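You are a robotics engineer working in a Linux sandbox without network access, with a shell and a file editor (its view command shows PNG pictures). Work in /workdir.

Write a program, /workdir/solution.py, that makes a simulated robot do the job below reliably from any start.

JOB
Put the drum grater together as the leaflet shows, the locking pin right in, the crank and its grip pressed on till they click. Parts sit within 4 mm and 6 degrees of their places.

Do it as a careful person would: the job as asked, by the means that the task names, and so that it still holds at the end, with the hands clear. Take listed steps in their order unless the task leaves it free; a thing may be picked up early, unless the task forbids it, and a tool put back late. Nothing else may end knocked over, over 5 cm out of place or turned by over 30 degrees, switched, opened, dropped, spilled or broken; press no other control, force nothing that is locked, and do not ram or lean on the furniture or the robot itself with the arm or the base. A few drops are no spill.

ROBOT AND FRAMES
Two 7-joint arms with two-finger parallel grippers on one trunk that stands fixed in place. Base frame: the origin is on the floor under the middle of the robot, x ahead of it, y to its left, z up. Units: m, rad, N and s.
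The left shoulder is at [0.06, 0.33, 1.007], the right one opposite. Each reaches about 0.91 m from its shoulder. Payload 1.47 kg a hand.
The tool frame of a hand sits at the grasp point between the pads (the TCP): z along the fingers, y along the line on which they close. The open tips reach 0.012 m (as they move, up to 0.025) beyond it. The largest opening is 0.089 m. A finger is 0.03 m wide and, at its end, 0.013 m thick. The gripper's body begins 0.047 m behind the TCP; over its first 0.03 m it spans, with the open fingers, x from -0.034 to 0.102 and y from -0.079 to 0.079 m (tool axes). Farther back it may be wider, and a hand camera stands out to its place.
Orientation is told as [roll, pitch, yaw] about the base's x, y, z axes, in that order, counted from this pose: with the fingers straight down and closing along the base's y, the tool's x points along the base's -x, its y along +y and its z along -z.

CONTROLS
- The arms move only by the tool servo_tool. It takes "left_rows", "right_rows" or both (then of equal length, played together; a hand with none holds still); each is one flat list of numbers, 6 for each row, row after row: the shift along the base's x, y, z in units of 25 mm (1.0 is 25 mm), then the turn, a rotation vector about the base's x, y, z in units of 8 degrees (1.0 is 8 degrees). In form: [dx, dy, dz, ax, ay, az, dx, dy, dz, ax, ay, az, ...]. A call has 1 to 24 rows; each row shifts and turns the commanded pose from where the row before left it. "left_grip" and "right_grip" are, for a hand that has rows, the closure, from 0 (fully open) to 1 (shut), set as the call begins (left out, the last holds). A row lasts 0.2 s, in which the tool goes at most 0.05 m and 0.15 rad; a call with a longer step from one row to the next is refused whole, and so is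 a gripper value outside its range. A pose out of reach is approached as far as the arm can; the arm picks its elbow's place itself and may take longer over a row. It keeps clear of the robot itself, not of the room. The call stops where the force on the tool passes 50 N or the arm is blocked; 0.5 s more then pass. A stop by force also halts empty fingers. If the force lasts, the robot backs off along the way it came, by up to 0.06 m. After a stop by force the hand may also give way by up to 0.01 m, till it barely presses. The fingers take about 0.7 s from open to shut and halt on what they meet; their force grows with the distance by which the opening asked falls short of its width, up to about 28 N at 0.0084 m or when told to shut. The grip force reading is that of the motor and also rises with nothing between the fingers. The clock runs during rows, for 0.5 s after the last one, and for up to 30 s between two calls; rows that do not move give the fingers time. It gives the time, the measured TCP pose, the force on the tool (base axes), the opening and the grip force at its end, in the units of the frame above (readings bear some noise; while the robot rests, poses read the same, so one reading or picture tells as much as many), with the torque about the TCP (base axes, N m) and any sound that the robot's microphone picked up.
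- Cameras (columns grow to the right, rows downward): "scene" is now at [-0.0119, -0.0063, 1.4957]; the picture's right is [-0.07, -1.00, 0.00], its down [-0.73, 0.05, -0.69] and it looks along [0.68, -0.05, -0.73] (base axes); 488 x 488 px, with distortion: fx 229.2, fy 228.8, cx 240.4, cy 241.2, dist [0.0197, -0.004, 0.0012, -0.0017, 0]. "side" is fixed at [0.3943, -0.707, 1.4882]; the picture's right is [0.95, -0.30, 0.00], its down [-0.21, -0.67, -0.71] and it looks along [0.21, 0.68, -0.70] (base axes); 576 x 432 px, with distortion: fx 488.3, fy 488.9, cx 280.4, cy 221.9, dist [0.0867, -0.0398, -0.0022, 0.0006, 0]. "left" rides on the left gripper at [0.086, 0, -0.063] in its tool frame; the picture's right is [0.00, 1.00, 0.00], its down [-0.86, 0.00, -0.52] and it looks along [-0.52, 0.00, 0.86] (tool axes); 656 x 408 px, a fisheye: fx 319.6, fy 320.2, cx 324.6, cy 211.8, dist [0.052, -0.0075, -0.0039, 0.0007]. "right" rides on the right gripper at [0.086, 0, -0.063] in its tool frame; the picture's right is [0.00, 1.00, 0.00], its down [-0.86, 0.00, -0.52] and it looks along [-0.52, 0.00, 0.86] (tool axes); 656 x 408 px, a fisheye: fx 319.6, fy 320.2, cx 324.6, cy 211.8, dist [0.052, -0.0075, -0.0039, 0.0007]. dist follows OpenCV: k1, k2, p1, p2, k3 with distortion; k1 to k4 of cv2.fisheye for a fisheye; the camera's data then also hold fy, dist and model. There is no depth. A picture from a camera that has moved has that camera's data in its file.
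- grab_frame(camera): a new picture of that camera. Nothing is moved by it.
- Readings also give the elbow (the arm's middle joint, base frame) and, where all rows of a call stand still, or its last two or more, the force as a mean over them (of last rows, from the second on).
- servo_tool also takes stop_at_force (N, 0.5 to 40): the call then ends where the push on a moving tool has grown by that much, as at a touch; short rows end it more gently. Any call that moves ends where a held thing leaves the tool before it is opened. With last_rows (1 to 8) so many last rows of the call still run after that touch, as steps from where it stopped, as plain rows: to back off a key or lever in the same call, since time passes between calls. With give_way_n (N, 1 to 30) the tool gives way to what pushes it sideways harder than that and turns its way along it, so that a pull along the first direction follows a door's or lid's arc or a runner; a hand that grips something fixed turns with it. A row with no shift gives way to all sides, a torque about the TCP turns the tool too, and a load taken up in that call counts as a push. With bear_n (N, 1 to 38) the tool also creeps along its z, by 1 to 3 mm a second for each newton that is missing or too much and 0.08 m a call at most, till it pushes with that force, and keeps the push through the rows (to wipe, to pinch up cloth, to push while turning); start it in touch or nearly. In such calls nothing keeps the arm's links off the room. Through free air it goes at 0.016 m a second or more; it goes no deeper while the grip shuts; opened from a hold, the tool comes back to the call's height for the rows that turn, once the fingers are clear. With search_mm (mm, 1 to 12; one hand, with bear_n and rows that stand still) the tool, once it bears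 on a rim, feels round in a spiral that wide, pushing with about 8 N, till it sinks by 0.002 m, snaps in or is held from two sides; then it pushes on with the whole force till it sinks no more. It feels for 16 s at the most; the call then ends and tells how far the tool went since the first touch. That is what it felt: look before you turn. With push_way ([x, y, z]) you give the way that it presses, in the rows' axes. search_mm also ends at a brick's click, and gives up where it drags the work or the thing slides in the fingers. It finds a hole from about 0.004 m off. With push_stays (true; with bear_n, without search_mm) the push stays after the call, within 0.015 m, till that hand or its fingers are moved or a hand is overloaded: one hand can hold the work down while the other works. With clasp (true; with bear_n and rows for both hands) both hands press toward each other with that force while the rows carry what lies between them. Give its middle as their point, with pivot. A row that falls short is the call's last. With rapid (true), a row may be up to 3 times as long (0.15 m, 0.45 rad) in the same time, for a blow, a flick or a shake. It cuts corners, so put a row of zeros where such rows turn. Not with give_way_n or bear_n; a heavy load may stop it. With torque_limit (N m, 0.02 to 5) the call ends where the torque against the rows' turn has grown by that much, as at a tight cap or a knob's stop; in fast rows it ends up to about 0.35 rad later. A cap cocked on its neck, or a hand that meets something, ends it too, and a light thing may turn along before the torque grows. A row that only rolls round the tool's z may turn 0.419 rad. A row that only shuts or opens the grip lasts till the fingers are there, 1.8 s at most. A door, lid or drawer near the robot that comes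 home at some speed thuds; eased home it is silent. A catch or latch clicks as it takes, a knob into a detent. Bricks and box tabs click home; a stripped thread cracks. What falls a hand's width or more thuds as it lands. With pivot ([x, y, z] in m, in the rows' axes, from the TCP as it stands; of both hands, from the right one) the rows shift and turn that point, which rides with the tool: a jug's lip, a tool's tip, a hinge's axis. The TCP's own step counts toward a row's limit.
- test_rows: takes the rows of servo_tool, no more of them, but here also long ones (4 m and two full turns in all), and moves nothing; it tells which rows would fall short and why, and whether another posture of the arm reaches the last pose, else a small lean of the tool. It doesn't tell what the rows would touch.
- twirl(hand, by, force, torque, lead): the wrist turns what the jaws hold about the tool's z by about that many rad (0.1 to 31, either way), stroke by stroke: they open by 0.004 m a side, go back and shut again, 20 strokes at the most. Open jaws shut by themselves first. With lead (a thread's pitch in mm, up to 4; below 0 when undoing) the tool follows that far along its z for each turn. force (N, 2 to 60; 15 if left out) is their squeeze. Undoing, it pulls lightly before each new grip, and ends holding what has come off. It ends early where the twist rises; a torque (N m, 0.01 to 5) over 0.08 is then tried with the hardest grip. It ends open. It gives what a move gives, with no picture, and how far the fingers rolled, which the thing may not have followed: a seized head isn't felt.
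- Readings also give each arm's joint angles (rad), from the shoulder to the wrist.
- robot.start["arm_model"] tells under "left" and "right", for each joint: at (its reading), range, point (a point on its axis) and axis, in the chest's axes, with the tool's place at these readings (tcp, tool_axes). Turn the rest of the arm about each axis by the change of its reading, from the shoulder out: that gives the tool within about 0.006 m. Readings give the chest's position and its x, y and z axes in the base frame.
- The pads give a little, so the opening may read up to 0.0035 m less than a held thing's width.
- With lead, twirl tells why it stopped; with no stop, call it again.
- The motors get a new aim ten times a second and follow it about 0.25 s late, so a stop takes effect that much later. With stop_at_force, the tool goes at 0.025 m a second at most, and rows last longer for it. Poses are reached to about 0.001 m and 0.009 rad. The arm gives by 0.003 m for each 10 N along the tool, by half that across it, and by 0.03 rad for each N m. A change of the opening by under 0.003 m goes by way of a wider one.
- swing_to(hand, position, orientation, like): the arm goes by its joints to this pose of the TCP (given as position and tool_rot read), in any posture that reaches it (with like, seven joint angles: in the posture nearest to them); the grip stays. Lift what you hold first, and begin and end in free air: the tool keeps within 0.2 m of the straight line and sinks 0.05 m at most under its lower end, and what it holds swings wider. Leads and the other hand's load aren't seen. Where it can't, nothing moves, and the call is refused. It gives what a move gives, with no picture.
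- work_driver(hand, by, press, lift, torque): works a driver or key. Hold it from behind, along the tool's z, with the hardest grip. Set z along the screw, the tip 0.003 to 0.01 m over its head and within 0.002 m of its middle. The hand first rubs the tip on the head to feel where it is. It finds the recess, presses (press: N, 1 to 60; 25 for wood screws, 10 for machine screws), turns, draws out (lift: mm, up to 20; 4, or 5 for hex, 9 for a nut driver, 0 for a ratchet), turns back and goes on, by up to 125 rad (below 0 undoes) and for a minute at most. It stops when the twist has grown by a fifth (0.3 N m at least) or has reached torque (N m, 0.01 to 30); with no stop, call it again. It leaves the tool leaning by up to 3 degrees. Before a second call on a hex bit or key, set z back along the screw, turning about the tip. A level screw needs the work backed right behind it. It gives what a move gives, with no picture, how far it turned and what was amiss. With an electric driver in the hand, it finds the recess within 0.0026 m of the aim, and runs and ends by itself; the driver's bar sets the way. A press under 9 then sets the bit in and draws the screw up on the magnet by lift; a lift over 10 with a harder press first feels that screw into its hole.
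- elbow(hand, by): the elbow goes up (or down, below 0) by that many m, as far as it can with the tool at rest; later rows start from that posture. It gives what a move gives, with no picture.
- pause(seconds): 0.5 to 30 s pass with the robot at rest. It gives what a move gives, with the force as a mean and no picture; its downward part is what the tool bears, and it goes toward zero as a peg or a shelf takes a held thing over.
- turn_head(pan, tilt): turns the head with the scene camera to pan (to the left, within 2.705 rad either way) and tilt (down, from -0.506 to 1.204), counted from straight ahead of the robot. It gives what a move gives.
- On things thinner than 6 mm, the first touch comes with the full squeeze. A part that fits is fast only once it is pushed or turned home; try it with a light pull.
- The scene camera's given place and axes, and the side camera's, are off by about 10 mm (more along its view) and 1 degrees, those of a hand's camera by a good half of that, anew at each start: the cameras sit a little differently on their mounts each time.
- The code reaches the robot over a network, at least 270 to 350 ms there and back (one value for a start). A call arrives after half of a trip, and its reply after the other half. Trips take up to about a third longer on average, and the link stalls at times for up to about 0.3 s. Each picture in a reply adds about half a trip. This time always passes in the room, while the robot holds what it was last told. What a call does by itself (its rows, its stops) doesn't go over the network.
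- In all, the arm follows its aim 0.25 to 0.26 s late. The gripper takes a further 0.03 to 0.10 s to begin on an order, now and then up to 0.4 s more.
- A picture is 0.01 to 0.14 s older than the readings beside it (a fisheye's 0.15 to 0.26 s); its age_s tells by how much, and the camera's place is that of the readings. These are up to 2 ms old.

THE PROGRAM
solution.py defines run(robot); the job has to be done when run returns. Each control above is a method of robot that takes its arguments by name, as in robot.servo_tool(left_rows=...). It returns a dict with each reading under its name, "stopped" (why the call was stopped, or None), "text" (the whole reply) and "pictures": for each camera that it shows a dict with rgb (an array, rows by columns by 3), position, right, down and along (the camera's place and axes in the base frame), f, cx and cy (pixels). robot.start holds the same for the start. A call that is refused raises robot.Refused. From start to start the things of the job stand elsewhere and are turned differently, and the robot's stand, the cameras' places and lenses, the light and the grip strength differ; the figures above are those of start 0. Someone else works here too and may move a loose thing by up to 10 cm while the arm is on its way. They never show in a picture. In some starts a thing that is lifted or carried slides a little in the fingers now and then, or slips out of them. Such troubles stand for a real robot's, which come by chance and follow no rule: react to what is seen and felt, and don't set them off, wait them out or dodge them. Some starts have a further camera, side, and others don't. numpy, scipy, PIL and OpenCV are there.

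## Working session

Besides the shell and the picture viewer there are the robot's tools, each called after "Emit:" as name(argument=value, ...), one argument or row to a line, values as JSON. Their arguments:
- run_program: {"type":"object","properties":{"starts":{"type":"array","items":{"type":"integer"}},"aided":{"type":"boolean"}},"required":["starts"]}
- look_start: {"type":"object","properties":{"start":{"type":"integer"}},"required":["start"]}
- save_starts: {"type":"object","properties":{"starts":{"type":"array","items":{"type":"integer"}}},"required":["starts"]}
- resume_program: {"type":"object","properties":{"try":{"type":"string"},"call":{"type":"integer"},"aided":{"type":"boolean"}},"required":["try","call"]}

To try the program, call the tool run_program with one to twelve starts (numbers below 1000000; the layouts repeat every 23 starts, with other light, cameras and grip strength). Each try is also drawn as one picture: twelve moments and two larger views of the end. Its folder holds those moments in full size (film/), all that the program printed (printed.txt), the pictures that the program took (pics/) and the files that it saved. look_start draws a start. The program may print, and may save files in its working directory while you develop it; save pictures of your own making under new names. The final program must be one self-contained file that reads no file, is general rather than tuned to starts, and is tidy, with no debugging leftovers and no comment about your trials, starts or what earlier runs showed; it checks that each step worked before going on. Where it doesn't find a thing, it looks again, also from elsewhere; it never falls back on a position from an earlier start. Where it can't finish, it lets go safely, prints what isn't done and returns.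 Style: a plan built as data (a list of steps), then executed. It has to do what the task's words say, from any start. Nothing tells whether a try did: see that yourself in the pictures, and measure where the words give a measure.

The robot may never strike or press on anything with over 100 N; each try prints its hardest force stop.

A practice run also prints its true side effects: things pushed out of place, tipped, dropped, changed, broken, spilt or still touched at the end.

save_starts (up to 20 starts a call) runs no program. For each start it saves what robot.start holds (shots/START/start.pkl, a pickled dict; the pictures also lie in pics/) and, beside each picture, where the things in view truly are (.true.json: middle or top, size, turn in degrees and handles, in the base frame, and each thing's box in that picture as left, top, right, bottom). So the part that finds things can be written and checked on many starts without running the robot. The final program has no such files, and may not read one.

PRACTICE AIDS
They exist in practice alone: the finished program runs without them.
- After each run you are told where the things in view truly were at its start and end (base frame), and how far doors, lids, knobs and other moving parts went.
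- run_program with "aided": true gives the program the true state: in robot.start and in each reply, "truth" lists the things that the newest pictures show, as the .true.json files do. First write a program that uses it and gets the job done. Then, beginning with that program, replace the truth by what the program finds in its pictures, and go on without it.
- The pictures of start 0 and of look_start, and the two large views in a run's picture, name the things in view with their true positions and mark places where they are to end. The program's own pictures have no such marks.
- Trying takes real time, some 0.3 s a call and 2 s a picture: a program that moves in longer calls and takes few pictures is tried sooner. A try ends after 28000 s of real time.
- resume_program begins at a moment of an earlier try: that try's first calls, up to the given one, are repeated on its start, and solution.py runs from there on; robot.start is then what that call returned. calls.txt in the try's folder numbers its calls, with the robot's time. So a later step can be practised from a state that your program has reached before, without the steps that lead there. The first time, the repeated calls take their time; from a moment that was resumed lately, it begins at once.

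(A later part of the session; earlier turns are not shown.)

```bash
cd /workdir; cat src/h_*.py
```

```text
# ----------------------------------------------------------------- planner

STANDOFF = 65
LIFT = 0.02


@dataclass
class Move:
    """A hand's way of taking a part to a target; entry leads from there back to where it lines up.

    final: the target is the part's seat; tips: the part will tip over from there into a rest.
    """
    part: str
    hand: str
    grasp: Grasp
    target: np.ndarray
    entry: np.ndarray
    cost: float = 0
    blockers: set = frozenset()
    sweep: list = ()
    final: bool = False
    tips: bool = False


def backed(poses, millimetres):
    return poses @ at(0, 0, -millimetres)


def hindrance(blockers):
    """The price of moving things out of the way first; it is higher for those that may roll."""
    return sum(15 if PARTS[name].twins is SPINS else 6 for name in blockers)


def worst_strain(hand, *poses):
    return np.max([strain(hand, each) for each in poses], 0)


def cheapest(costs, count):
    return np.argsort(costs)[:min(count, np.isfinite(costs).sum())]


def prospects(part, poses, goals, hands, final):
    """About what it costs to take a part on from each of these poses to the best of the goals."""
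    best = np.full(len(poses), np.inf)
    for hand in hands:
        costs = np.where(part.rough & final, np.inf, part.costs + strain(hand, goals[:, None] @ part.tools).min(0))
        usable = cheapest(costs + tilt_cost(part.tools[:, :3, 2] @ poses[0, 2, :3]), 40)
        picks = poses[:, None] @ part.tools[usable]
        costs = costs[usable] + worst_strain(hand, picks, backed(picks, STANDOFF))
        best = np.minimum(best, costs.min(1, initial=np.inf))
    return best


class Planner:
    """Chooses hands, grasps, spots and routes that are in reach and clear of everything."""

    def __init__(self, scene):
        self.scene = scene
        self.failures = Counter()

    def hits(self, sweep, clouds, close=()):
        """The things that a sweep comes too near; those named close may be passed narrowly."""
        def margin(name):
            return MM * (1.2 if name in close else 15 if name == "leaflet" else 3 if name in TRAYS else 6)
        return {name for name, cloud in clouds.items() if gap(sweep, cloud, margin(name)) < margin(name)}

    def scrapes(self, hand, pose, width):
        return lowest(arm_sweep(hand, [pose], width)) < self.scene.floor(pose[:2, 3]) + MM

    def pick_sweep(self, hand, pose, grasp):
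        return (arm_sweep(hand, [backed(pose, back) for back in (STANDOFF, 40, 20, 0)], grasp.opening)
                + arm_sweep(hand, [shifted(pose, UP * LIFT)], grasp.width))

    def choose(self, name, pose, targets, prices, entry, hands=HANDS, fixed=(), accept=None, final=False):
        """The cheapest move of a part from a pose to one of the targets."""
        part, scene = PARTS[name], self.scene
        clouds, assembly = scene.clouds(skip=[name]), ["foot", *scene.seats]
        movable = set(scene.loose()) - {name, *fixed}
        grasps, picks, options = part.grasps, pose @ part.tools, []
        for hand in hands:
            costs = part.costs + worst_strain(hand, picks, backed(picks, STANDOFF), shifted(picks, UP * LIFT))
            costs += [4 * self.failures[hand, id(grasp)] for grasp in grasps]
            costs[part.rough & final] = np.inf
            usable = cheapest(costs + tilt_cost(targets[:, 2, :3] @ part.tools[:, :3, 2].T).min(0), 150)
            places = targets @ part.tools[usable, None]
            twists = np.abs(wrist(hand, places)[1] - wrist(hand, picks[usable, None])[1])
            total = (costs[usable, None] + prices + 0.003 * twists
                     + worst_strain(hand, places, shifted(places, entry), backed(places, 40)))
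            options += [(total[g, t], hand, usable[g], t) for g in range(len(usable)) for t in cheapest(total[g], 60)]

        @cache
        def picking(hand, g):
            sweep = self.pick_sweep(hand, picks[g], grasps[g])
            closing = arm_sweep(hand, [picks[g]], grasps[g].width + (12 if grasps[g].rough else 4) * MM)
            if (self.scrapes(hand, picks[g], grasps[g].width)
                    or gap(sweep[:2] + closing, apply(pose, part.shape.cloud)) < MM):
                return {name}, []
            return self.hits(sweep, clouds, close=assembly), sweep

        best, tried, refused = None, 0, set()
        for cost, hand, g, t in sorted(options):
            if (best and cost >= best.cost) or tried > 400:
                break
            blockers, sweep = picking(hand, g)
            place = targets[t] @ grasps[g].pose
            if t in refused or not blockers <= movable or (best and cost + hindrance(blockers) >= best.cost):
                continue
            tried += 1
            way_in = [shifted(place, entry * share) for share in (0, 0.2, 0.45, 0.7, 1)]
            way_in += [shifted(way_in[-1], UP * 0.04), backed(place, 20), backed(place, 45)]
            arm = arm_sweep(hand, way_in, grasps[g].width + MM)
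            load = part_sweep(part.shape, np.array(way_in[:6]) @ inv(grasps[g].pose))
            blockers = (blockers | self.hits(arm, clouds, close=assembly)
                        | self.hits(load, {other: clouds[other] for other in scene.loose() if other != name}))
            if (not blockers <= movable or (best and cost + hindrance(blockers) >= best.cost)
                    or self.scrapes(hand, place, grasps[g].width)):
                continue
            if accept and not accept(targets[t]):
                refused.add(t)
                tried += 5
                continue
            best = Move(name, hand, grasps[g], targets[t], entry, cost + hindrance(blockers), blockers,
                        sweep + arm + load, final)
        return best

    def to_seat(self, step, pose, twins=None):
        """The move that takes a part from this pose straight to its seat."""
        targets = self.scene.seat(step) @ np.array(twins or PARTS[step.part].twins)
        return self.choose(step.part, pose, targets, 0, -self.scene.way(step) * step.run * MM, step.hands, final=True)

    def spots(self, name, pose, rest, keep_out, tips):
        """Free poses on the table or a tray for a part, with a price for each; what rolls is best kept on a tray."""
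        scene = self.scene
        cloud = apply(rest, SHAPES[name].cloud)
        spread = np.hypot(cloud[:, 0], cloud[:, 1])
        base = spread[cloud[:, 2] < 0.012].max() + 0.03 * tips
        places = np.mgrid[0.42:0.8:0.025, -0.55:0.56:0.025].reshape(2, -1).T
        taken = [points[:, :2] for points in scene.clouds(skip=[name, *TRAYS]).values()]
        room = cKDTree(np.vstack(taken + scene.cradles)).query(places)[0] - spread.max()
        prices = (2 * np.maximum(1 - room / 0.09, 0) ** 2 + 8 * np.maximum(places[:, 0] - 0.62, 0)
                  + 2 * np.linalg.norm(places - pose[:2, 3], axis=1)
                  + 2 * (PARTS[name].twins is SPINS) * (scene.beyond_rim(places) > 0))
        free = (room > 0.02) & (np.abs(scene.beyond_rim(places)) > base + 0.008) & (scene.on_table(places) > base)
        outline = np.vstack([apply(rz(yaw), cloud[::7]) for yaw in range(0, 360, 45)])
        found = []
        for i in sorted(np.flatnonzero(free), key=prices.__getitem__):
            spot = np.r_[places[i], scene.floor(places[i])]
            if len(found) < 50 and all(length(spot - other) > 0.025 + len(found) * MM for other, _ in found) \
                    and gap(keep_out, outline + spot) > 0.015:
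                found.append((spot, prices[i]))
        return [(frame(spot) @ rz(yaw) @ rest, price) for spot, price in found for yaw in range(0, 360, 30)]

    def to_spot(self, name, pose, turned, keep_out=(), tips=False, onward=None, **options):
        """The move that takes a part from this pose and sets it down somewhere free, turned so.

        onward: the goals that it is to go on to from there, the hands for that, and whether that is final.
        """
        spots = self.spots(name, pose, PARTS[name].resting(turned), keep_out, tips)
        if not spots:
            return None
        targets, prices = (np.array(column) for column in zip(*spots))
        if onward:
            prices += prospects(PARTS[name], targets, *onward)
        move = self.choose(name, pose, targets, prices, UP * 0.025, **options)
        return move and replace(move, tips=tips)

    def righting(self, name, pose):
        """The move that stands a fallen part up, or brings it a stage nearer to that."""
        part = PARTS[name]
        for turns, tips in (([rest for rest, _ in part.rests], False), (part.stages, True)):
            moves = [self.to_spot(name, pose, turned, tips=tips) for turned in turns
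                     if 20 < angle(turned[2, :3], pose[2, :3]) < 120]
            if any(moves):
                return min(filter(None, moves), key=lambda move: move.cost)
        return None

    def unblocking(self, move, keep_out=(), fixed=()):
        """The move itself if nothing is in its way, else one that clears the way for it."""
        if not move.blockers:
            return move
        name, keep_out, fixed = min(move.blockers), [*keep_out, *move.sweep], [*fixed, move.part]
        aside = self.to_spot(name, self.scene.poses[name], self.scene.poses[name], keep_out, fixed=fixed)
        if aside is None:
            self.failures[move.hand, id(move.grasp)] += 2
            raise Setback(f"the {name} is in the way of the {move.part} and can't be moved")
        return self.unblocking(aside, keep_out, fixed)

    def next_move(self, step):
        """The next move towards seating a part: to its seat, or to where it can be taken anew."""
        name, part, pose = step.part, PARTS[step.part], self.scene.poses[step.part]
        move, rests = self.to_seat(step, pose), [rest for rest, _ in part.rests]

        def handy(target):
            onward = self.to_seat(step, target)
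            return onward is not None and onward.cost < (5 if move else 9)

        if move is None or move.cost > 5 + 3 * bool(move.blockers):
            staged = self.to_spot(name, pose, max(rests, key=lambda rest: rest[2, :3] @ pose[2, :3]), accept=handy,
                                  onward=(self.scene.seat(step) @ np.array(part.twins), step.hands, True))
            if staged and (move is None or staged.cost < move.cost):
                move = staged
        turns = [turned for turned in (*rests, *part.stages) if angle(turned[2, :3], pose[2, :3]) > 20]
        if move is None and turns:
            goals = np.array([frame([0.55, y, TABLE]) @ rz(yaw) @ part.resting(turned)
                              for turned in turns for y in (-0.25, 0.25) for yaw in SQUARE])
            move = self.righting(name, pose) or self.to_spot(
                name, pose, pose, onward=(goals, HANDS, False), accept=lambda target: self.righting(name, target))
        if move is None:
            raise Setback(f"no grasp takes the {name} to its place")
        return self.unblocking(move)

    def awkwardness(self, feet, steps):
        """How hard the assembly is for the arms with the foot at these poses."""
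        total = np.zeros(len(feet))
        for step in steps:
            part = PARTS[step.part]
            tools = (step.home @ np.array(part.twins)[:, None] @ part.tools[part.costs == 0]).reshape(-1, 4, 4)
            tools = tools[tools[:, 2, 2] < -0.85]
            lined_up = shifted(tools, np.multiply(step.way, -step.run * MM))
            for hand in step.hands:
                cost = worst_strain(hand, *(feet[:, None] @ each for each in (tools, lined_up, backed(tools, STANDOFF))))
                total += np.minimum(cost.min(1), 12 if len(step.hands) > 1 else 100) / len(step.hands)
        return total

    def work_spots(self, steps):
        """Poses for the foot between the trays, best first, each with its cost."""
        scene, now = self.scene, self.scene.poses["foot"]
        middle = np.mean([scene.poses[name][1, 3] for name in TRAYS])
        feet = [frame([x, middle + y, TABLE]) @ rz(yaw) for x in np.arange(0.48, 0.72, 0.02)
                for y in np.arange(-0.06, 0.061, 0.02) for yaw in (-110, -100, -90, -80, -70)]
        outline = SHAPES["foot"].lofts[0][0]
        feet = [pose for pose in feet if scene.on_table(apply(pose, outline[::3])[:, :2]).min() > -0.005
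                and scene.beyond_rim(apply(pose, outline)[:, :2]).min() > 0.02]
        costs = self.awkwardness(np.array([now] + feet), steps)
        costs[0] += np.inf if abs(heading(now) + 90) > 24 else 0
        costs[1:] += [1.5 + 3 * apart(now, pose)[0] + abs(heading(pose) + 90) / 30 for pose in feet]
        costs += 10 * np.maximum(0.16 - scene.on_table([pose[:2, 3] for pose in [now] + feet]), 0)
        return sorted(zip(costs, [now] + feet), key=lambda spot: spot[0])

    def foot_move(self, steps):
        """The move that slides the foot to a work spot, and its path; None if it stands well."""
        scene, now = self.scene, self.scene.poses["foot"]
        spots = self.work_spots(steps)
        if spots[0][1] is now:
            return None, []
        clouds, movable = scene.clouds(skip=["foot"]), set(scene.loose())
        outline, best = SHAPES["foot"].lofts[0][0], (None, [])
        for grasps in (KEYS, PARTS["foot"].grasps):
            for cost, goal in spots[:25]:
                if grasps is not KEYS:
                    goal = frame(goal[:3, 3], now[:3, :3])
                for via in (goal, frame(goal[:3, 3], now[:3, :3]), frame(now[:3, 3], goal[:3, :3])):
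                    path = np.array([now] + line(now, via, 0.008, 0.08) + line(via, goal, 0.008, 0.08))
                    rims = np.vstack([apply(pose, outline) for pose in path[2:]])[:, :2]
                    if scene.beyond_rim(rims).min() < min(0.008, scene.beyond_rim(apply(now, outline)[:, :2]).min()):
                        continue
                    price = cost + 0.01 * len(path)
                    for hand, grasp in itertools.product(HANDS, grasps):
                        tools = path @ grasp.pose
                        total = price + grasp.cost + 4 * self.failures[hand, id(grasp)] + worst_strain(
                            hand, tools, backed(tools, STANDOFF)).max()
                        if (total >= (best[0].cost if best[0] else np.inf)
                                or np.abs(np.unwrap(wrist(hand, tools)[1], period=360)).max() > 160
                                or grasps is not KEYS and gap(self.pick_sweep(hand, tools[0], grasp)[:2],
                                                              apply(now, SHAPES["foot"].cloud)) < MM):
                            continue
                        sweep = arm_sweep(hand, tools[::3], grasp.opening) + part_sweep(SHAPES["foot"], path[2::2])
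                        blockers = self.hits(sweep, clouds) - set(TRAYS)
                        total += hindrance(blockers) if blockers <= movable else np.inf
                        if total < (best[0].cost if best[0] else np.inf):
                            best = Move("foot", hand, grasp, goal, UP, total, blockers, sweep, True), path
            if best[0]:
                return best
        raise Setback("the foot can't be brought within reach")

    def routes(self, hand, start, twist, goal, opening, load=None):
        """Paths over the things on the table, the one that suits the wrist first."""
        name, hold = load or (None, None)
        clouds = self.scene.clouds(skip=[name]).values()

        def clearance(poses):
            sweep = arm_sweep(hand, poses, opening) + (part_sweep(SHAPES[name], poses @ hold) if load else [])
            return min([gap(sweep, cloud) for cloud in clouds] + [lowest(sweep) - TABLE])

        def route(long_way):
            tries = []
            for height in np.arange(start[2, 3] if load else max(start[2, 3], goal[2, 3], TABLE + 0.16), 1.25, 0.025):
                up, over = (shifted(pose, UP * max(height - pose[2, 3], 0)) for pose in (start, goal))
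                legs = [pulled_in(hand, leg) for leg in (
                    line(start, up, 0.025), line(up, over, 0.04, 0.135, long_way), line(over, goal, 0.02))]
                room = min(clearance(legs[1]) - 0.02, clearance(np.concatenate([legs[0], legs[2]])) - 0.004)
                tries.append((room - 0.01 * height, np.concatenate(legs)))
                if room > 0 or height > max(start[2, 3], goal[2, 3]) + 0.2:
                    break
            poses = max(tries, key=lambda tried: tried[0])[1]
            return [pose for before, after in zip([start, *poses], poses) for pose in line(before, after, 0.048, 0.145)]

        short = route(False)
        twists = np.unwrap([twist, *wrist(hand, np.array(short))[1]], period=360)
        if abs(twists[-1]) < 184:
            yield short
        if abs(twists[-1]) > 165:
            yield route(True)
        if abs(twists[-1]) >= 184:
            yield short
```

```bash
cd /workdir; head -300 src/i_*.py
```

```text
# --------------------------------------------------------------------- job

@dataclass
class Step:
    """One picture of the leaflet.

    seat: where the part (or the hand that presses) ends, in the frame of the part it goes on;
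    way: how it goes in, in the foot's axes;
    run and mouth: mm before the seat where it lines up and where it may first touch;
    force: the push (N) that it may take; play: how far (mm) from its seat it may show;
    until: it is pushed until it is "felt", until it "clicks", or until it is "near" and sinks the rest by itself;
    brace: a part that the other hand holds meanwhile; finish: what the hand does before it lets go;
    eye: the height (mm) from which it is looked at from the side.
    """
    part: str
    action: str = "insert"
    on: str = "foot"
    seat: np.ndarray = None
    way: tuple = (0, 0, -1)
    run: float = 0
    mouth: float = 0
    force: float = 7
    play: float = 4
    hands: tuple = HANDS
    until: str = "felt"
    brace: str = None
    finish: str = None
    eye: float = 240

    @property
    def home(self):
        """The seat in the foot's frame."""
        return self.seat if self.on == "foot" else STEPS[self.on].home @ self.seat


PLAN = [
    Step("foot", "slide"),
    Step("tub", seat=at(-58, 0, 16), run=40, mouth=6, force=5),
    Step("column", seat=at(24, 0, 16), run=44, mouth=28),
    Step("housing", on="column", seat=at(0, 0, 64), run=48, mouth=32),
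    Step("pin", on="housing", seat=at(0, -15, 15.5) @ rz(90), way=(0, 1, 0), run=72, mouth=47),
    Step("drum", on="housing", seat=at(0, 0, 65.6), way=(1, 0, 0), run=126, mouth=82, force=5, play=8,
         hands=("left",)),
    Step("crank", on="drum", seat=at(71, 0, -31.3), way=(-1, 0, 0), run=37, mouth=21, force=10, play=7,
         hands=("right",), until="clicks", brace="drum"),
    Step("grip", on="crank", seat=at(20.4, 0, -31), way=(-1, 0, 0), run=38, mouth=22, play=5,
         hands=("right",), until="clicks", finish="hang_crank"),
    Step("drum right in", "press", on="housing", seat=tool(np.array([-82.5, 0, 99]) * MM, 180), way=(1, 0, 0),
         run=22, mouth=14, force=5, hands=("left",)),
    Step("pin right in", "press", on="housing", seat=tool(np.array([0, -75.5, 31]) * MM, -90, -12), way=(0, 1, 0),
         run=20, mouth=14, force=5),
    Step("hopper", on="housing", seat=at(0, 0, 107), run=30, mouth=13, force=6, eye=300),
    Step("pusher", on="housing", seat=at(0, 0, 88), run=68, mouth=33, force=5, play=6, until="near", eye=320),
    Step("last look", "check"),
]
STEPS = {step.part: step for step in PLAN}
FITTINGS = [step for step in PLAN if step.action == "insert"]
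ATTEMPTS = 6
NUDGES = np.array([(0, 0), (0, 2), (2, 0), (-2, 0), (0, -2), (0, 4), (2, 2), (-2, 2), (2, -2), (-2, -2)]) * MM


def seeing(position, azimuth, tilt):
    """The tool pose that puts the hand's camera at this position."""
    pose = tool((0, 0, 0), azimuth, tilt)
    return shifted(pose, position - (pose @ CAMERA)[:3, 3])


def lookouts(*stations):
    """Poses for both hands, from (x, y, z, azimuth, tilt) of the left camera."""
    return [{hand: seeing(np.array([x, y * SIDE[hand], z]), azimuth * SIDE[hand], tilt) for hand in HANDS}
            for x, y, z, azimuth, tilt in stations]


SURVEYS = [
    lookouts((0.56, 0.15, 1.11, -90, 31), (0.72, 0.15, 1.11, -25, 35), (0.72, 0.42, 1.11, 5, 35),
             (0.50, 0.42, 1.11, 15, 35)),
    lookouts((0.48, 0.16, 1.08, -70, 25), (0.66, 0.18, 1.1, -70, 31), (0.75, 0.3, 1.08, -10, 40),
             (0.66, 0.52, 1.08, 30, 40), (0.53, 0.33, 1.08, 0, 30)),
]
HOME = SURVEYS[0][-1]


def other(hand):
    return HANDS[1 - HANDS.index(hand)]


class Job:
    """Carries out the steps.

    loads: by hand, the part it holds and that part's pose in the tool frame;
    started: parts that lie on the assembly but are not home; missed: those that the fingers did not find there;
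    passed: the steps done that fit no part.
    """

    def __init__(self, robot):
        self.rig = Rig(robot)
        self.scene = Scene(self.rig.mounts)
        self.planner = Planner(self.scene)
        self.loads = {}
        self.started = set()
        self.missed = set()
        self.passed = set()
        self.setbacks = Counter()
        self.first_views = [self.rig.view(hand, robot.start) for hand in HANDS]

    # moving about

    def route(self, hand, goal, opening, then=()):
        rig = self.rig
        for poses in self.planner.routes(hand, rig.aim[hand], rig.twist(hand), goal, max(opening, rig.opening(hand)),
                                         self.loads.get(hand)):
            if rig.reaches(hand, [*poses, *then]):
                return poses
        return None

    def unwind(self, hand, twist, opening):
        """Resets the arm's posture, at a place where its upper arm stands upright."""
        rig, aside = self.rig, np.array([0.535, 0.33 * SIDE[hand], 1.02])
        upright = (turn(swing(rig.aim[hand][:3, 2], -UP)) @ rig.aim[hand])[:3, :3]
        retreat = self.route(hand, frame(aside, upright), opening)
        rig.follow({hand: retreat or line(rig.aim[hand], pulled_in(hand, shifted(rig.aim[hand], UP * 0.1)))})
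        rig.raise_elbow(hand)
        rig.unwind(hand, tool(aside, SIDE[hand] * np.clip(twist, -140, 140)))

    def checked_route(self, hand, goal, opening, then=()):
        """A route that the arm can follow, if need be after unwinding it."""
        self.rig.raise_elbow(hand)
        poses = None if self.rig.wound(hand) else self.route(hand, goal, opening, then)
        if poses is None:
            self.unwind(hand, wrist(hand, goal)[1], opening)
            poses = self.route(hand, goal, opening, then)
        if poses is None:
            raise Setback(f"the {hand} arm can't get there")
        return poses

    def travel(self, goals, opening=None, then=()):
        """Takes hands to their goals over everything on the table."""
        paths = {hand: self.checked_route(hand, goal, opening or 0, then) for hand, goal in goals.items()}
        stopped = self.rig.follow(paths, opening)
        for hand, goal in goals.items():
            metres, degrees = apart(self.rig.pose(hand), goal)
            if stopped or metres > 0.02 or degrees > 6:
                raise Setback(f"the {hand} hand did not arrive: {stopped}")

    def go_home(self, *hands):
        away = [hand for hand in hands if apart(self.rig.aim[hand], HOME[hand])[0] > 0.02]
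        for hand in away:
            self.travel({hand: HOME[hand]})

    # looking

    def survey(self, stations):
        """Looks the whole table over with both hands, and gives the merit of each loose part's find."""
        scene, views = self.scene, self.first_views
        self.first_views = []
        for goals in stations:
            self.travel(goals, OPEN)
            views += self.rig.look(*HANDS)
        if not scene.marks:
            scene.take_in(views)
        atlas = scene.atlas(views)
        if scene.marks:
            scene.find_assembly(atlas)
        merits = scene.find_parts(atlas)
        if not scene.marks:
            scene.calibrate(views)
        return merits

    def side_views(self, step, *hands):
        """Two views of the step's place on the assembly from each hand's own side."""
        views = []
        for hand, way in itertools.product(hands, (-1, 1)):
            self.go_home(other(hand))
            end = rz(90 + 90 * SIDE[hand]) @ seeing(np.array([191, 45 * way, step.eye]) * MM, 25 * way, -12)
            self.travel({hand: self.scene.poses["foot"] @ at(24, 0, 0) @ end}, OPEN)
            views += self.rig.look(hand)
        return views

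    def inspect(self, step, views, rival=0):
        """Tells whether the views show the part home, and notes if it is partly in; rival: the merit to beat."""
        scene, name = self.scene, step.part
        self.started.discard(name)
        scene.seats.pop(name, None)
        pose, off, belief = scene.sight_part(step, views)
        if belief < max(rival, PLAUSIBLE):
            return False
        if off > step.play * MM or (step.until == "clicks" and name not in self.rig.clicked):
            self.started.add(name)
            scene.poses[name] = pose
            return False
        scene.seats[name] = step.home if PARTS[name].hinge is None else inv(scene.poses["foot"]) @ pose
        scene.poses.pop(name, None)
        return True

    # handling parts

    def hover(self, hand, pose, grasp):
        """Brings the open hand over a part at this pose."""
        goal = pose @ grasp.pose
        self.travel({hand: backed(goal, STANDOFF)}, grasp.opening, [goal])

    def approach(self, move):
        """Brings the hand over the part, and tells whether the part still lies as the move expects."""
        self.go_home(other(move.hand))
        self.hover(move.hand, self.scene.poses[move.part], move.grasp)
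        return self.scene.confirm(move.part, *self.rig.look(move.hand))

    def reach_down(self, hand, goal):
        """Brings the open fingers round a part, and tells whether they got there."""
        rig, start = self.rig, pulled_in(hand, backed(goal, STANDOFF - 10))
        rig.follow({hand: line(rig.aim[hand], start, 0.005, 0.04) + line(start, goal, 0.005)}, stop_at_force=7)
        return apart(rig.pose(hand), goal)[0] < 3.5 * MM

    def key_in(self, hand, goal):
        """Sets the shut fingers into the foot's socket, like a square key, and tells whether they got in."""
        rig = self.rig
        if rig.go(hand, backed(goal, 26), 0.005, stop_at_force=10):
            return False
        rig.stay(hand, 5, bear_n=15, search_mm=3)
        entered = rig.pose(hand)[2, 3] < goal[2, 3] + 4 * MM
        rig.go(hand, backed(rig.aim[hand], 4), 0.002)
        return entered

    def shut(self, hand, name, pose, grasp):
        """Shuts the fingers on the part at this pose, and tells whether they have it and nothing else."""
        rig = self.rig
        for _ in range(2):
            missed = (inv(rig.pose(hand)) @ pose @ grasp.pose)[:3, 3] * [1, 0, 1]
            rig.stay(hand, opening=0)
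            self.scene.handled |= {name} - {"foot"}
            if grasp.fits(rig.opening(hand)):
                self.loads[hand], rig.holds[hand] = (name, frame(missed) @ inv(grasp.pose)), grasp.width
                return True
            rig.stay(hand, opening=grasp.opening)
            rig.go(hand, backed(rig.aim[hand], 1.5))
        return False

    def take(self, move):
        """Takes hold of a loose part. If it is not where it was seen, the hand backs off and finds it again."""
        rig, scene, hand, name, grasp = self.rig, self.scene, move.hand, move.part, move.grasp
        goal = scene.poses[name] @ grasp.pose
        arrived = self.reach_down(hand, goal) if grasp.width else self.key_in(hand, goal)
        if (arrived and scene.in_place(name, *rig.look(hand))[1]
                and (not grasp.width or self.shut(hand, name, scene.poses[name], grasp))):
            return True
        rig.go(hand, pulled_in(hand, backed(goal, STANDOFF)), 0.01)
        rig.go(hand, pulled_in(hand, shifted(rig.aim[hand], UP * 0.06)), opening=OPEN)
        if scene.confirm(name, *rig.look(hand)):
            self.planner.failures[hand, id(grasp)] += 1
        return False

    def take_fitted(self, hand, name, pose, grasp):
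        """Takes hold of a part on the assembly, from just over it."""
        goal = pose @ grasp.pose
        if not (self.reach_down(hand, goal) and self.shut(hand, name, pose, grasp)):
            self.rig.go(hand, backed(goal, STANDOFF), 0.008)
            self.planner.failures[hand, id(grasp)] += 1
            self.missed.add(name)
            raise Setback(f"the fingers did not get round the {name}")

    def carry(self, move):
        """Takes the held part to where it lines up; a level entry is come at from further out, which keeps it low."""
        goal, lead = move.target @ inv(self.loads[move.hand][1]), unit(move.entry) * [0.025, 0.025, 0]
        self.travel({move.hand: shifted(goal, move.entry + lead)}, then=[goal])
        if length(lead) > MM:
            self.rig.go(move.hand, shifted(goal, move.entry), 0.008, stop_at_force=10)

    def line_up(self, move, step=None):
        """Corrects by sight how the held part stands before its spot, or the step's seat; gives the tool's goal."""
        rig, scene, hand, name = self.rig, self.scene, move.hand, move.part
        target, twin = move.target, step and min(PARTS[name].twins, key=lambda turned: apart(
            scene.seat(step) @ turned, move.target)[1])
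        for _ in range(3):
            view, = rig.look(hand)
            hold, score = scene.fit_held(name, self.loads[hand][1], view)
            if score < PLAUSIBLE:
                raise Setback(f"the {name} can't be made out in the fingers")
            self.loads[hand] = name, hold
            if step:
                target = scene.sight_seat(step, view, [(name, view.tool @ hold)]) @ twin
            goal = target @ inv(hold)
            metres, degrees = apart(rig.aim[hand], shifted(goal, move.entry))
            if metres < 5 * MM and degrees < 4:
                break
            rig.go(hand, shifted(goal, move.entry), 0.005, stop_at_force=10)
        return goal

    def push(self, hand, goal, entry, mouth, beyond, force):
        """Feeds the part in, slowly where it may touch, and tells whether the force stopped it."""
        rig, left, poses = self.rig, length(entry) / MM, []
        while left > -beyond:
            left = max(-beyond, left - (1.5 if abs(left - mouth) < 6 or left < 7 else 5))
            poses.append(shifted(goal, unit(entry) * left * MM))
        return rig.follow({hand: line(rig.aim[hand], shifted(goal, entry), 0.003, 0.03) + poses}, stop_at_force=force)

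    def ease(self):
        """Lets the holding hands give way until they barely press."""
        rig = self.rig
        for _ in range(4):
            strained = [hand for hand in self.loads if length(rig.force(hand)) > 3]
```

```bash
cd /workdir; tail -n +301 src/i_*.py; cat dev/wrap.py
```

```text
            if strained:
                rig.follow({hand: line(rig.aim[hand], shifted(rig.aim[hand], rig.force(hand) * 0.25 * MM), 0.002)
                            for hand in strained})

    def release(self, hand):
        """Opens as far as there is room, and draws back along the fingers."""
        rig, scene = self.rig, self.scene
        self.ease()
        name, _ = self.loads.pop(hand)
        rig.holds.pop(hand, None)
        clouds = scene.clouds(skip=[name]).values()
        for room in (16, 11, 6.5):
            opening = min(OPEN, rig.opening(hand) + room * MM)
            sweep = arm_sweep(hand, [backed(rig.aim[hand], back) for back in (0, 20, 40)], opening)
            if min(gap(sweep, cloud) for cloud in clouds) > 2 * MM:
                break
        rig.stay(hand, opening=opening)
        clear = backed(rig.aim[hand], 35)
        rig.follow({hand: line(rig.aim[hand], clear, 0.008) + line(clear, pulled_in(hand, backed(clear, 30)), 0.015)})

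    def set_down(self, move):
        """Puts the held part on its spot."""
        self.carry(move)
        self.push(move.hand, self.line_up(move), move.entry, 0, 4, 4)
        self.scene.poses[move.part], self.scene.views[move.part] = move.target, []
        self.release(move.hand)

    def fetch(self, next_move):
        """Makes moves until the final one has its part in the hand; all but the foot are lifted."""
        for _ in range(12):
            move = next_move()
            if move is None:
                return None
            if self.approach(move) and self.take(move):
                if move.part != "foot":
                    self.rig.go(move.hand, shifted(self.rig.aim[move.hand], UP * LIFT), 0.007)
                if move.final:
                    return move
                self.set_down(move)
                if move.tips:
                    self.survey(SURVEYS[0])
        raise Setback("the parts keep being in the way")

    # the steps

    def slide(self, step):
        """Slides the foot to where both arms can work on it, tub side to the left."""
        rig, scene, paths = self.rig, self.scene, []

        def next_move():
            move, paths[:] = self.planner.foot_move(FITTINGS)
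            return move and self.planner.unblocking(move)

        for _ in range(4):
            move = self.fetch(next_move)
            if move is None:
                self.passed.add(step.part)
                return
            hand, grasp = move.hand, move.grasp
            self.loads.clear()
            rig.holds.clear()
            start = rig.aim[hand] @ inv(paths[0] @ grasp.pose)
            rig.follow({hand: [shifted(pose @ grasp.pose, (start @ pose - pose)[:3, 3] * UP) for pose in paths]})
            rig.stay(hand, 3, give_way_n=2)
            foot = rig.pose(hand) @ inv(grasp.pose)
            scene.poses["foot"] = frame([*foot[:2, 3], TABLE]) @ rz(heading(foot))
            rig.stay(hand, opening=grasp.opening)
            rig.go(hand, backed(rig.aim[hand], 35), 0.005)
            rig.go(hand, backed(rig.aim[hand], 55), opening=OPEN)
            scene.refit_foot(*rig.look(hand))
        raise Setback("the foot would not slide to its spot")

    def bring(self, step):
        """Gets the step's part into a hand, before its seat, and gives that move."""
        scene, planner, name = self.scene, self.planner, step.part
        if name in self.started:
            pose, seat = scene.poses[name], scene.seat(step)
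            move = planner.to_seat(step, pose, [min(PARTS[name].twins, key=lambda twin: apart(seat @ twin, pose)[1])])
            if move is None or move.blockers:
                raise Setback(f"the {name} is partly in and can't be taken hold of")
            self.go_home(other(move.hand))
            self.hover(move.hand, pose, move.grasp)
            self.take_fitted(move.hand, name, pose, move.grasp)
            return replace(move, entry=unit(move.entry) * (apart(pose, move.target)[0] + 3 * MM))
        if name not in scene.poses:
            raise Setback(f"the {name} was not found")
        move = self.fetch(lambda: planner.next_move(step))
        self.carry(move)
        return move

    def insert(self, step):
        """Fetches a part, pushes it home and looks whether it sits."""
        rig, scene = self.rig, self.scene
        self.passed -= {later.part for later in PLAN[list(STEPS).index(step.part):]}
        move = self.bring(step)
        hand = move.hand
        if step.brace:
            self.brace(other(hand), STEPS[step.brace])
        for _ in range(3):
            goal = self.line_up(move, step)
            if self.home_in(step, hand, goal, move.entry):
                break
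            rig.go(hand, shifted(goal, move.entry), 0.004)
        else:
            self.planner.failures[hand, id(move.grasp)] += 1
            raise Setback(f"the {step.part} would not go in")
        scene.seats[step.part] = inv(scene.poses["foot"]) @ scene.lose(step.part, move.target)
        if step.finish:
            getattr(self, step.finish)(hand)
        for holder in (hand, other(hand)):
            if holder in self.loads:
                self.release(holder)
        seen_home = not step.brace and self.inspect(step, rig.look(hand))
        if not (seen_home or self.inspect(step, self.side_views(step, hand))):
            raise Setback(f"the {step.part} does not sit right")

    def home_in(self, step, hand, goal, entry):
        """Pushes the lined-up part in, trying again a little aside if it catches; tells whether it is home."""
        rig, way, clicks = self.rig, -unit(entry), step.until == "clicks"
        across = self.scene.poses["foot"][:3, :3][:, np.equal(step.way, 0)]
        braced = {holder: rig.aim[holder] for holder in self.loads}

        def advance(metres, pace, **options):
            goals = {**braced, hand: shifted(rig.aim[hand], way * metres)}
            return rig.follow({holder: line(rig.aim[holder], goals[holder], pace) for holder in goals}, **options)

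        rig.listen_for(step.part)
        for nudge in NUDGES:
            stopped = self.push(hand, shifted(goal, across @ nudge), entry, step.mouth,
                                -2 if step.until == "near" else 1, min(step.force, 7))
            short = (goal - rig.pose(hand))[:3, 3] @ way
            if step.part in rig.clicked or short < min(6, step.mouth / 2) * MM:
                break
            entry = -way * (short + 5 * MM)
            advance(-5 * MM, 0.003)
        else:
            return False
        for _ in range(0 if step.until == "near" else 7):
            pressed = -rig.force(hand) @ way > step.force * (1 if clicks else 0.6)
            if step.part in rig.clicked or pressed or (stopped and not clicks):
                break
            stopped = advance(2 * MM, 0.001, stop_at_force=step.force)
        return step.part in rig.clicked or not clicks

    def brace(self, hand, step):
        """Takes hold of a fitted part and moves it right home, so that it stays while another is pressed on it."""
        rig, scene, grasp = self.rig, self.scene, PARTS[step.part].grasps[0]
        self.hover(hand, scene.seat(step), grasp)
        pose, _, belief = scene.sight_part(step, rig.look(hand))
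        if belief < PLAUSIBLE:
            raise Setback(f"the {step.part} can't be made out")
        short = scene.way(step) * ((scene.seat(step) - pose)[:3, 3] @ scene.way(step))
        self.take_fitted(hand, step.part, shifted(scene.seat(step), -short), grasp)
        rig.go(hand, shifted(rig.aim[hand], short), 0.001, stop_at_force=5)

    def hang_crank(self, hand):
        """Lets the grater spring back from the push, and turns the crank straight down by its grip."""
        rig, scene = self.rig, self.scene
        foot = scene.poses["foot"]
        hub, outward = apply(foot @ STEPS["crank"].home, HUB), foot[:3, 0]
        start = shifted(rig.aim[hand], outward * 5 * MM)
        grip = (start @ self.loads[hand][1])[:3, 3]
        degrees = np.degrees(np.arctan2((hub - grip) @ foot[:3, 1], (hub - grip)[2]))
        poses = line(rig.aim[hand], start, 0.002)
        for share in np.linspace(0, 1, int(abs(degrees) / 3) + 2):
            moved = apply(about(hub, turn(outward * np.radians(degrees * share))), grip)
            poses.append(shifted(about(grip, turn(outward * np.radians(np.clip(degrees, -25, 25) * share))) @ start,
                                 moved - grip))
        rig.follow({hand: poses}, stop_at_force=12)
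        scene.seats.update({name: at(-3, 0, 0) @ STEPS[name].home for name in ("crank", "grip")})

    def press(self, step):
        """Pushes a fitted part the last bit of its way with the shut fingers."""
        rig, scene = self.rig, self.scene
        entry = -scene.way(step) * step.run * MM
        hand = min(step.hands, key=lambda each: strain(each, scene.seat(step)))
        self.go_home(other(hand))
        self.travel({hand: shifted(scene.seat(step), entry + UP * 0.04)}, OPEN)
        goal = scene.sight_seat(step, *rig.look(hand), ())
        rig.stay(hand, opening=0)
        home = self.home_in(step, hand, goal, entry)
        rig.go(hand, shifted(goal, entry), 0.004)
        if not home:
            raise Setback("it would not go further in")
        self.passed.add(step.part)

    def check(self, step):
        """Looks from both sides whether the parts that could have worked loose are still home."""
        views = self.side_views(step, *HANDS)
        for name in ("tub", "pin", "drum", "crank", "grip", "hopper"):
            if not self.inspect(STEPS[name], views):
                raise Setback(f"the {name} has worked loose")
        self.passed.add(step.part)

    # setbacks

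    def let_go(self):
        """Lets go of parts on the assembly, and feels others back down to where they were taken from."""
        rig, scene = self.rig, self.scene
        for hand, (name, hold) in list(self.loads.items()):
            if hand not in rig.holds and rig.opening(hand) < 1.5 * MM:
                scene.lose(name, rig.pose(hand) @ hold)
                del self.loads[hand]
            elif name in scene.seats or name in self.started:
                self.release(hand)
        for hand, (name, hold) in list(self.loads.items()):
            move = Move(name, hand, None, scene.poses[name], UP * (0.025 if hand in rig.holds else 0.06))
            self.go_home(other(hand))
            self.carry(move)
            self.push(hand, move.target @ inv(hold), move.entry, 0, 10, 4)
            self.release(hand)

    def review(self, step):
        """Lets go, and finds out where everything is; each time from other places."""
        scene = self.scene
        self.let_go()
        for name in self.started:
            scene.lose(name, scene.seat(STEPS[name]))
        self.started.clear()
        merits = self.survey(SURVEYS[self.setbacks[step.part] % len(SURVEYS)])
        doubtful = [STEPS[name] for name in (step.on, step.part) if name in PARTS and self.setbacks[step.part]
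                    and (merits.get(name, 1) < (BELIEVABLE if name in self.missed else SURE)
                         or name in scene.seats and PARTS[name].hinge is not None)]
        views = self.side_views(step, *HANDS) if doubtful else []
        for each in doubtful:
            if each.on == "foot" or each.on in scene.seats:
                self.inspect(each, views, merits.get(each.part, 0))

    def pending(self):
        return [step for step in PLAN if step.part not in {*self.passed, *self.scene.seats}]

    def work(self):
        """Does the first step that is not done, again and again; after a setback it looks things over first."""
        unsure = True
        while self.pending() and self.setbacks[self.pending()[0].part] < ATTEMPTS:
            step = self.pending()[0]
            try:
                getattr(self, "review" if unsure else step.action)(step)
                unsure = False
            except Setback as setback:
                print(f"Setback with the {step.part}: {setback}")
                self.setbacks[step.part] += 1
                unsure = True


def run(robot):
    job = Job(robot)
    job.work()
    try:
        job.let_go()
        job.go_home(*HANDS)
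    except Setback as setback:
        print(f"Could not clear the hands: {setback}")
    left = [step.part for step in job.pending()]
    print("Not done: " + ", ".join(left) if left else "The grater is put together.")


# ---- DEV WRAPPER (not part of the final program)
import pickle as _pk, os as _os, time as _tm, traceback as _tb, copy as _cp
np.set_printoptions(precision=1, suppress=True, linewidth=200)
_LOG = open('log.txt', 'w'); _ARMS = open('arms.txt', 'w'); _D = dict(n=0, t=0, truth={}, depth=0, job=None, views=0, tag='')
def _log(*a): print(f"{_D['n']:3d} {_D['t']:5.0f}s", '  ' * _D['depth'] + ' '.join(map(str, a)), file=_LOG, flush=True)
class _Robot:
    def __init__(s, r): s.r = r; s.Refused = r.Refused; s.start = r.start; s.note(r.start)
    def note(s, rep):
        for t in rep.get('truth') or []: _D['truth'][t['name']] = dict(t, n=_D['n'])
        _D['t'] = rep.get('time', _D['t'])
    def __getattr__(s, k):
        def f(**a):
            try: rep = getattr(s.r, k)(**a)
            except s.r.Refused as e: _D['n'] += 1; _log('REFUSED', k, e); raise
            _D['n'] += 1; s.note(rep)
            if 'left_elbow' in rep: print(_D['n'], k[:5], *[np.round(v, 2) for h in HANDS for v in rep[h + '_joint angles'] + rep[h + '_elbow']], file=_ARMS, flush=True)
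            if k == 'test_rows':
                if 'fall short' in rep['text']: _log('. test', rep['text'][:200].replace('\n', ' '))
            elif k not in ('grab_frame', 'pause'):
                hs = [h for h in HANDS if h + '_rows' in a or a.get('hand') == h or (_D['job'] and h in _D['job'].loads)]
                o = {x: (np.round(v, 2).tolist()) for x, v in a.items() if not x.endswith('_rows') and x != 'hand' and k == 'servo_tool'}
                extra = [l for l in rep['text'].splitlines() if l.startswith('heard') or 'since the first' in l or 'felt' in l]
                _log('.', k[:5], *[f"{h[0]}x{len(a.get(h + '_rows', [])) // 6} p{np.array(rep[h + '_position']) * 1e3} F{np.array(rep[h + '_ft_force'])} w{rep[h + '_grip_width'] * 1e3:.1f}" for h in hs], *[f"T{np.array(rep[h + '_ft_torque']) * 100}" for h in hs if 'crank' in _D['tag'] or 'grip' in _D['tag']], o or '', (rep["stopped"] or "").replace("the force on the tool changed by as much as was asked", "F").split("; the commanded")[0][:150], *extra)
            return rep
        return f
def _true(name):
    for k, t in _D['truth'].items():
        if k.split()[-1] == name: return t
def _err(name, pose):
    t = _true(name)
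    if t is None or name not in PARTS: return ''
    c = apply(pose, SHAPES[name].middle)
    yaw = heading(pose) - t['yaw']
    return f"err{(c - t['centre']) * 1e3} yaw{(yaw + 45) % 90 - 45:.1f} up{pose[2, :3] * 10} tilt{t['tilt']} (truth of {t['n']})"
def _show(a):
    if isinstance(a, Move) and a.grasp:
        job = _D['job']; P = job.scene.poses.get(a.part, a.target) @ a.grasp.pose; Q = a.target @ a.grasp.pose
        f = lambda T: f'{np.degrees(np.arccos(-T[2,2])):.0f}/{wrist(a.hand,T)[1]:.0f}/{length(wrist(a.hand,T)[0]-SHOULDER[a.hand])*1e3:.0f}'
        return f"<{a.part}{'' if a.final else '*'}{'T' if a.tips else ''} {a.hand[0]} c{a.cost:.1f} {f(P)}>{f(Q)} to{a.target[:3,3]*1e3} {heading(a.target):.0f}" + (' ROUGH>' if a.grasp.rough else '>')
    if isinstance(a, Step): return a.part
    if isinstance(a, (str, bool, np.bool_, int)): return str(a)
    if isinstance(a, float): return f'{a:.2f}'
    if isinstance(a, Guess): return f'score{a.score:.2f} seen{a.seen:.0f}'
    return ''
def _trace(cls, name, after=None):
    f = getattr(cls, name, None)
    if f is None: return
    def g(self, *a, **k):
        if not after: _log(name, *map(_show, a))
        _D['depth'] += 1; old = _D['tag']; t0 = _tm.process_time()
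        if cls is Job: _D['tag'] = name + ' ' + ' '.join(x.part if hasattr(x, 'part') else x for x in a if isinstance(x, (str, Move, Step)))
        try: r = f(self, *a, **k)
        except Setback as e:
            if not getattr(e, 'told', 0): e.told = 1; _log('SETBACK', e)
            raise
        finally: _D['depth'] -= 1; _D['tag'] = old
        if after: _log(name, *map(_show, a), '->', after(self, r, *a), f'[{_tm.process_time() - t0:.0f}s]')
        return r
    setattr(cls, name, g)
for _n in 'unwind press slide insert check survey approach reach_down take take_fitted line_up carry release set_down key_in home_in brace hang_crank side_views let_go review search recover'.split(): _trace(Job, _n)
_trace(Job, 'inspect', lambda s, r, *a: f'{r}')
_trace(Scene, 'confirm', lambda s, r, n, *a: f'{r} ' + _err(n, s.poses[n]))
_trace(Scene, 'in_place', lambda s, r, n, *a: f'{r[1]} ' + _show(r[0]) + ' ' + _err(n, r[0].pose))
_trace(Scene, 'find_parts', lambda s, r, *a: ''.join(f'\n        {n} {m:.2f} ' + (_err(n, s.poses[n]) if n in s.poses else 'NOT FOUND') for n, m in r.items() if m < 0.6 or n in s.handled or not s.marks))
def _rel(s, st, pose):
    t, f = _true(st.part), _true('foot'); foot = s.poses['foot']; mid = SHAPES[st.part].middle
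    out = f"est{(apply(inv(foot) @ pose, mid) - apply(st.home, mid)) * 1e3}"
    if t and f:
        F = frame([*f['centre'][:2], TABLE]) @ rz(f['yaw']); out += f" true{(apply(inv(F), np.array(t['centre'])) - apply(st.home, mid)) * 1e3} tilt{t['tilt']}"
    return out
_trace(Scene, 'sight_part', lambda s, r, st, *a: f'off{r[1]*1e3:.1f} merit{r[2]:.2f} ' + _rel(s, st, r[0]))
_trace(Scene, 'sight_seat', lambda s, r, st, *a: f"d{(inv(s.poses['foot']) @ r - inv(s.poses['foot']) @ s.seat(st))[:3,3]*1e3} foot " + _err('foot', s.poses['foot']))
_trace(Scene, 'refit_foot', lambda s, r, *a: f"{s.poses['foot'][:2,3]*1e3} {heading(s.poses['foot']):.1f} " + _err('foot', s.poses['foot']))
_trace(Scene, 'fit_held', lambda s, r, n, h, v, *a: f'score{r[1]:.2f} d{(apply(r[0], SHAPES[n].middle) - apply(h, SHAPES[n].middle))*1e3} r{np.degrees(rotvec(r[0] @ inv(h)))} ' + _err(n, v.tool @ r[0]))
_trace(Planner, 'next_move', lambda s, r, *a: _show(r))
_trace(Planner, 'foot_move', lambda s, r, *a: _show(r[0]))
_view_init = View.__init__
def _vi(s, picture, hand, tool_pose, opening, mounts):
    _view_init(s, picture, hand, tool_pose, opening, mounts); s.raw = (dict(picture), hand, tool_pose, opening, mounts)
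View.__init__ = _vi
View.__reduce__ = lambda s: (_mkview, s.raw)
def _mkview(*a): return View(*a)
_rig_view = Rig.view
def _rv(s, hand, reply):
    v = _rig_view(s, hand, reply); job = _D['job']
    with open(f"views{_D['views'] // 40:02d}.pkl", 'ab') as f:
        _pk.dump(dict(pic=v.raw[0], hand=hand, tool=v.tool, w=v.opening, mounts=_cp.deepcopy(s.mounts), n=_D['n'], tag=_D['tag'], truth=reply.get('truth'),
                      poses=dict(job.scene.poses) if job else {}, seats=dict(job.scene.seats) if job else {}, loads=dict(job.loads) if job else {}), f)
    v.index = _D['views']; _log(f"view#{_D['views']} {hand}"); _D['views'] += 1
    return v
Rig.view = _rv
def _saving(name):
    f = getattr(Job, name)
    def g(s, step):
        _D['job'] = s; raw = lambda vs: [v.raw[:4] for v in vs]; sc = s.scene
        _pk.dump(dict(step=step.part, kind=name, poses=sc.poses, seats=sc.seats, footprints=sc.footprints, cradles=sc.cradles, mounts=s.rig.mounts, aim=s.rig.aim, loads=s.loads, holds=s.rig.holds, passed=s.passed, handled=sc.handled, whereabouts=sc.whereabouts, started=s.started,
                      clicked=s.rig.clicked, setbacks=s.setbacks, close_ups=sc.close_ups, marks={n: (g.pose, raw(g.views)) for n, g in sc.marks.items()},
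                      views={n: raw(vs) for n, vs in sc.views.items()}, reading={k: v for k, v in s.rig.reading.items() if k != 'pictures'}), open(f"state_{_D['n']}_{name[0]}{step.part[:6].strip()}.pkl", 'wb'))
        return f(s, step)
    setattr(Job, name, g)
for _n in ('insert', 'review', 'check', 'slide'): _saving(_n)
_carry = Job.carry
def _dropping(s, move):
    todo = _D.setdefault('drops', list(_DROPS.get(_os.getcwd().split('start')[-1], [])))
    if not (move.final and move.part in todo and len(todo[0]) > 1): return _carry(s, move)
    todo.remove(move.part); hand = move.hand; goal = move.target @ inv(s.loads[hand][1])
    poses = s.checked_route(hand, shifted(goal, move.entry + unit(move.entry) * [0.025, 0.025, 0]), 0, [goal]); rng = np.random.default_rng(_D['n'])
    k = max(1, int(len(poses) * rng.uniform(0.15, 0.7))); s.rig.follow({hand: poses[:k]})
    _log('FORCED DROP', move.part, 'at', (s.rig.aim[hand] @ s.loads[hand][1])[:3, 3] * 1e3)
    s.rig.follow({hand: poses[k:k + 2]}, s.rig.opening(hand) + 0.02); s.rig.stay(hand, opening=0)
Job.carry = _dropping
_DROPS = eval(open('/workdir/dev/drops.txt').read())
def _collect(job, late):
    """drop data: every part is fetched and let fall somewhere on its way"""
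    _D['job'] = job; sc = job.scene; job.survey(SURVEYS[0]); job.slide(PLAN[0]); rng = np.random.default_rng(_D['n']); records = []
    for step in FITTINGS:
        try:
            if late and step.part in ('tub', 'column', 'housing'): job.insert(step); continue
            real = dict(sc.seats); fake = {}; on = step.on
            while on != 'foot': fake[on] = STEPS[on].home; on = STEPS[on].on
            def plan():
                sc.seats = {**fake, **real}; loose = {n: sc.poses.pop(n) for n in fake if n in sc.poses and n not in real}
                try: return job.planner.next_move(step)
                finally: sc.seats = real; sc.poses.update(loose)
            move = job.fetch(plan); hand = move.hand; goal = move.target @ inv(job.loads[hand][1])
            poses = job.checked_route(hand, shifted(goal, move.entry), 0); k = max(1, int(len(poses) * rng.uniform(0.15, 0.8))); job.rig.follow({hand: poses[:k]})
            held = job.rig.aim[hand] @ job.loads[hand][1]; _log('FORCED DROP', move.part, 'at', held[:3, 3] * 1e3); job.rig.holds.clear(); job.loads.clear()
            job.rig.follow({hand: poses[k:k + 3]}, min(OPEN, job.rig.opening(hand) + 0.02)); job.rig.stay(hand, opening=OPEN); was = sc.poses.pop(step.part); first = _D['views']
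            for goals in SURVEYS[0]: job.travel(goals, OPEN); job.rig.look(*HANDS)
            t = _true(step.part); _log('LANDED', t)
            records.append(dict(part=step.part, held=held, was=was, first=first, truth=_cp.deepcopy(_D['truth']), poses=dict(sc.poses), seats=dict(sc.seats), footprints=sc.footprints, cradles=sc.cradles, mounts=_cp.deepcopy(sc.mounts)))
            _pk.dump(records, open('drops.pkl', 'wb'))
            if t['centre'][2] > 0.7: sc.poses[step.part] = frame([*t['centre'][:2], t['centre'][2] - 0.02]) @ PARTS[step.part].resting(np.eye(4))
        except Setback as e:
            _log('SKIPPED', step.part, e); job.let_go()
_work = Job.work
def _w(job):
    mode = _DROPS.get(_os.getcwd().split('start')[-1])
    return _collect(job, mode == 'late') if mode in ('all', 'late') else _work(job)
Job.work = _w
_run = run
def run(robot):
    if _RESUME:
        st = _pk.load(open(_RESUME, 'rb')); init = Job.__init__
        def _init(s, r):
            v = Rig.view; Rig.view = lambda *a: None
            r.start = dict(st['reading'], **r.start); init(s, r); Rig.view = v; s.first_views = []; sc = s.scene
            s.rig.mounts.update(st['mounts']); s.rig.aim, s.rig.clicked = st['aim'], st['clicked']; made = {}
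            for k in 'poses seats footprints cradles close_ups handled whereabouts'.split(): setattr(sc, k, st[k])
            s.rig.holds = st['holds']
            for k in 'loads passed started setbacks'.split(): setattr(s, k, st[k])
            cook = lambda vs: [made.get(id(v[0])) or made.setdefault(id(v[0]), View(*v, s.rig.mounts)) for v in vs]
            sc.views = {n: cook(vs) for n, vs in st['views'].items()}; sc.marks = {n: Guess(shape_of(n), p, cook(vs)) for n, (p, vs) in st['marks'].items()}
            if st['kind'] != 'review':
                def once(step): del s.review
                s.review = once
        Job.__init__ = _init; _D['n'] = int(_RESUME.split('_')[-2])
    try: _run(_Robot(robot))
    except Exception: _log(_tb.format_exc()); print(_tb.format_exc()[-600:])
    import resource; _log('END', resource.getrusage(0).ru_maxrss // 1024, 'MB', int(_tm.process_time()), 's cpu')
```

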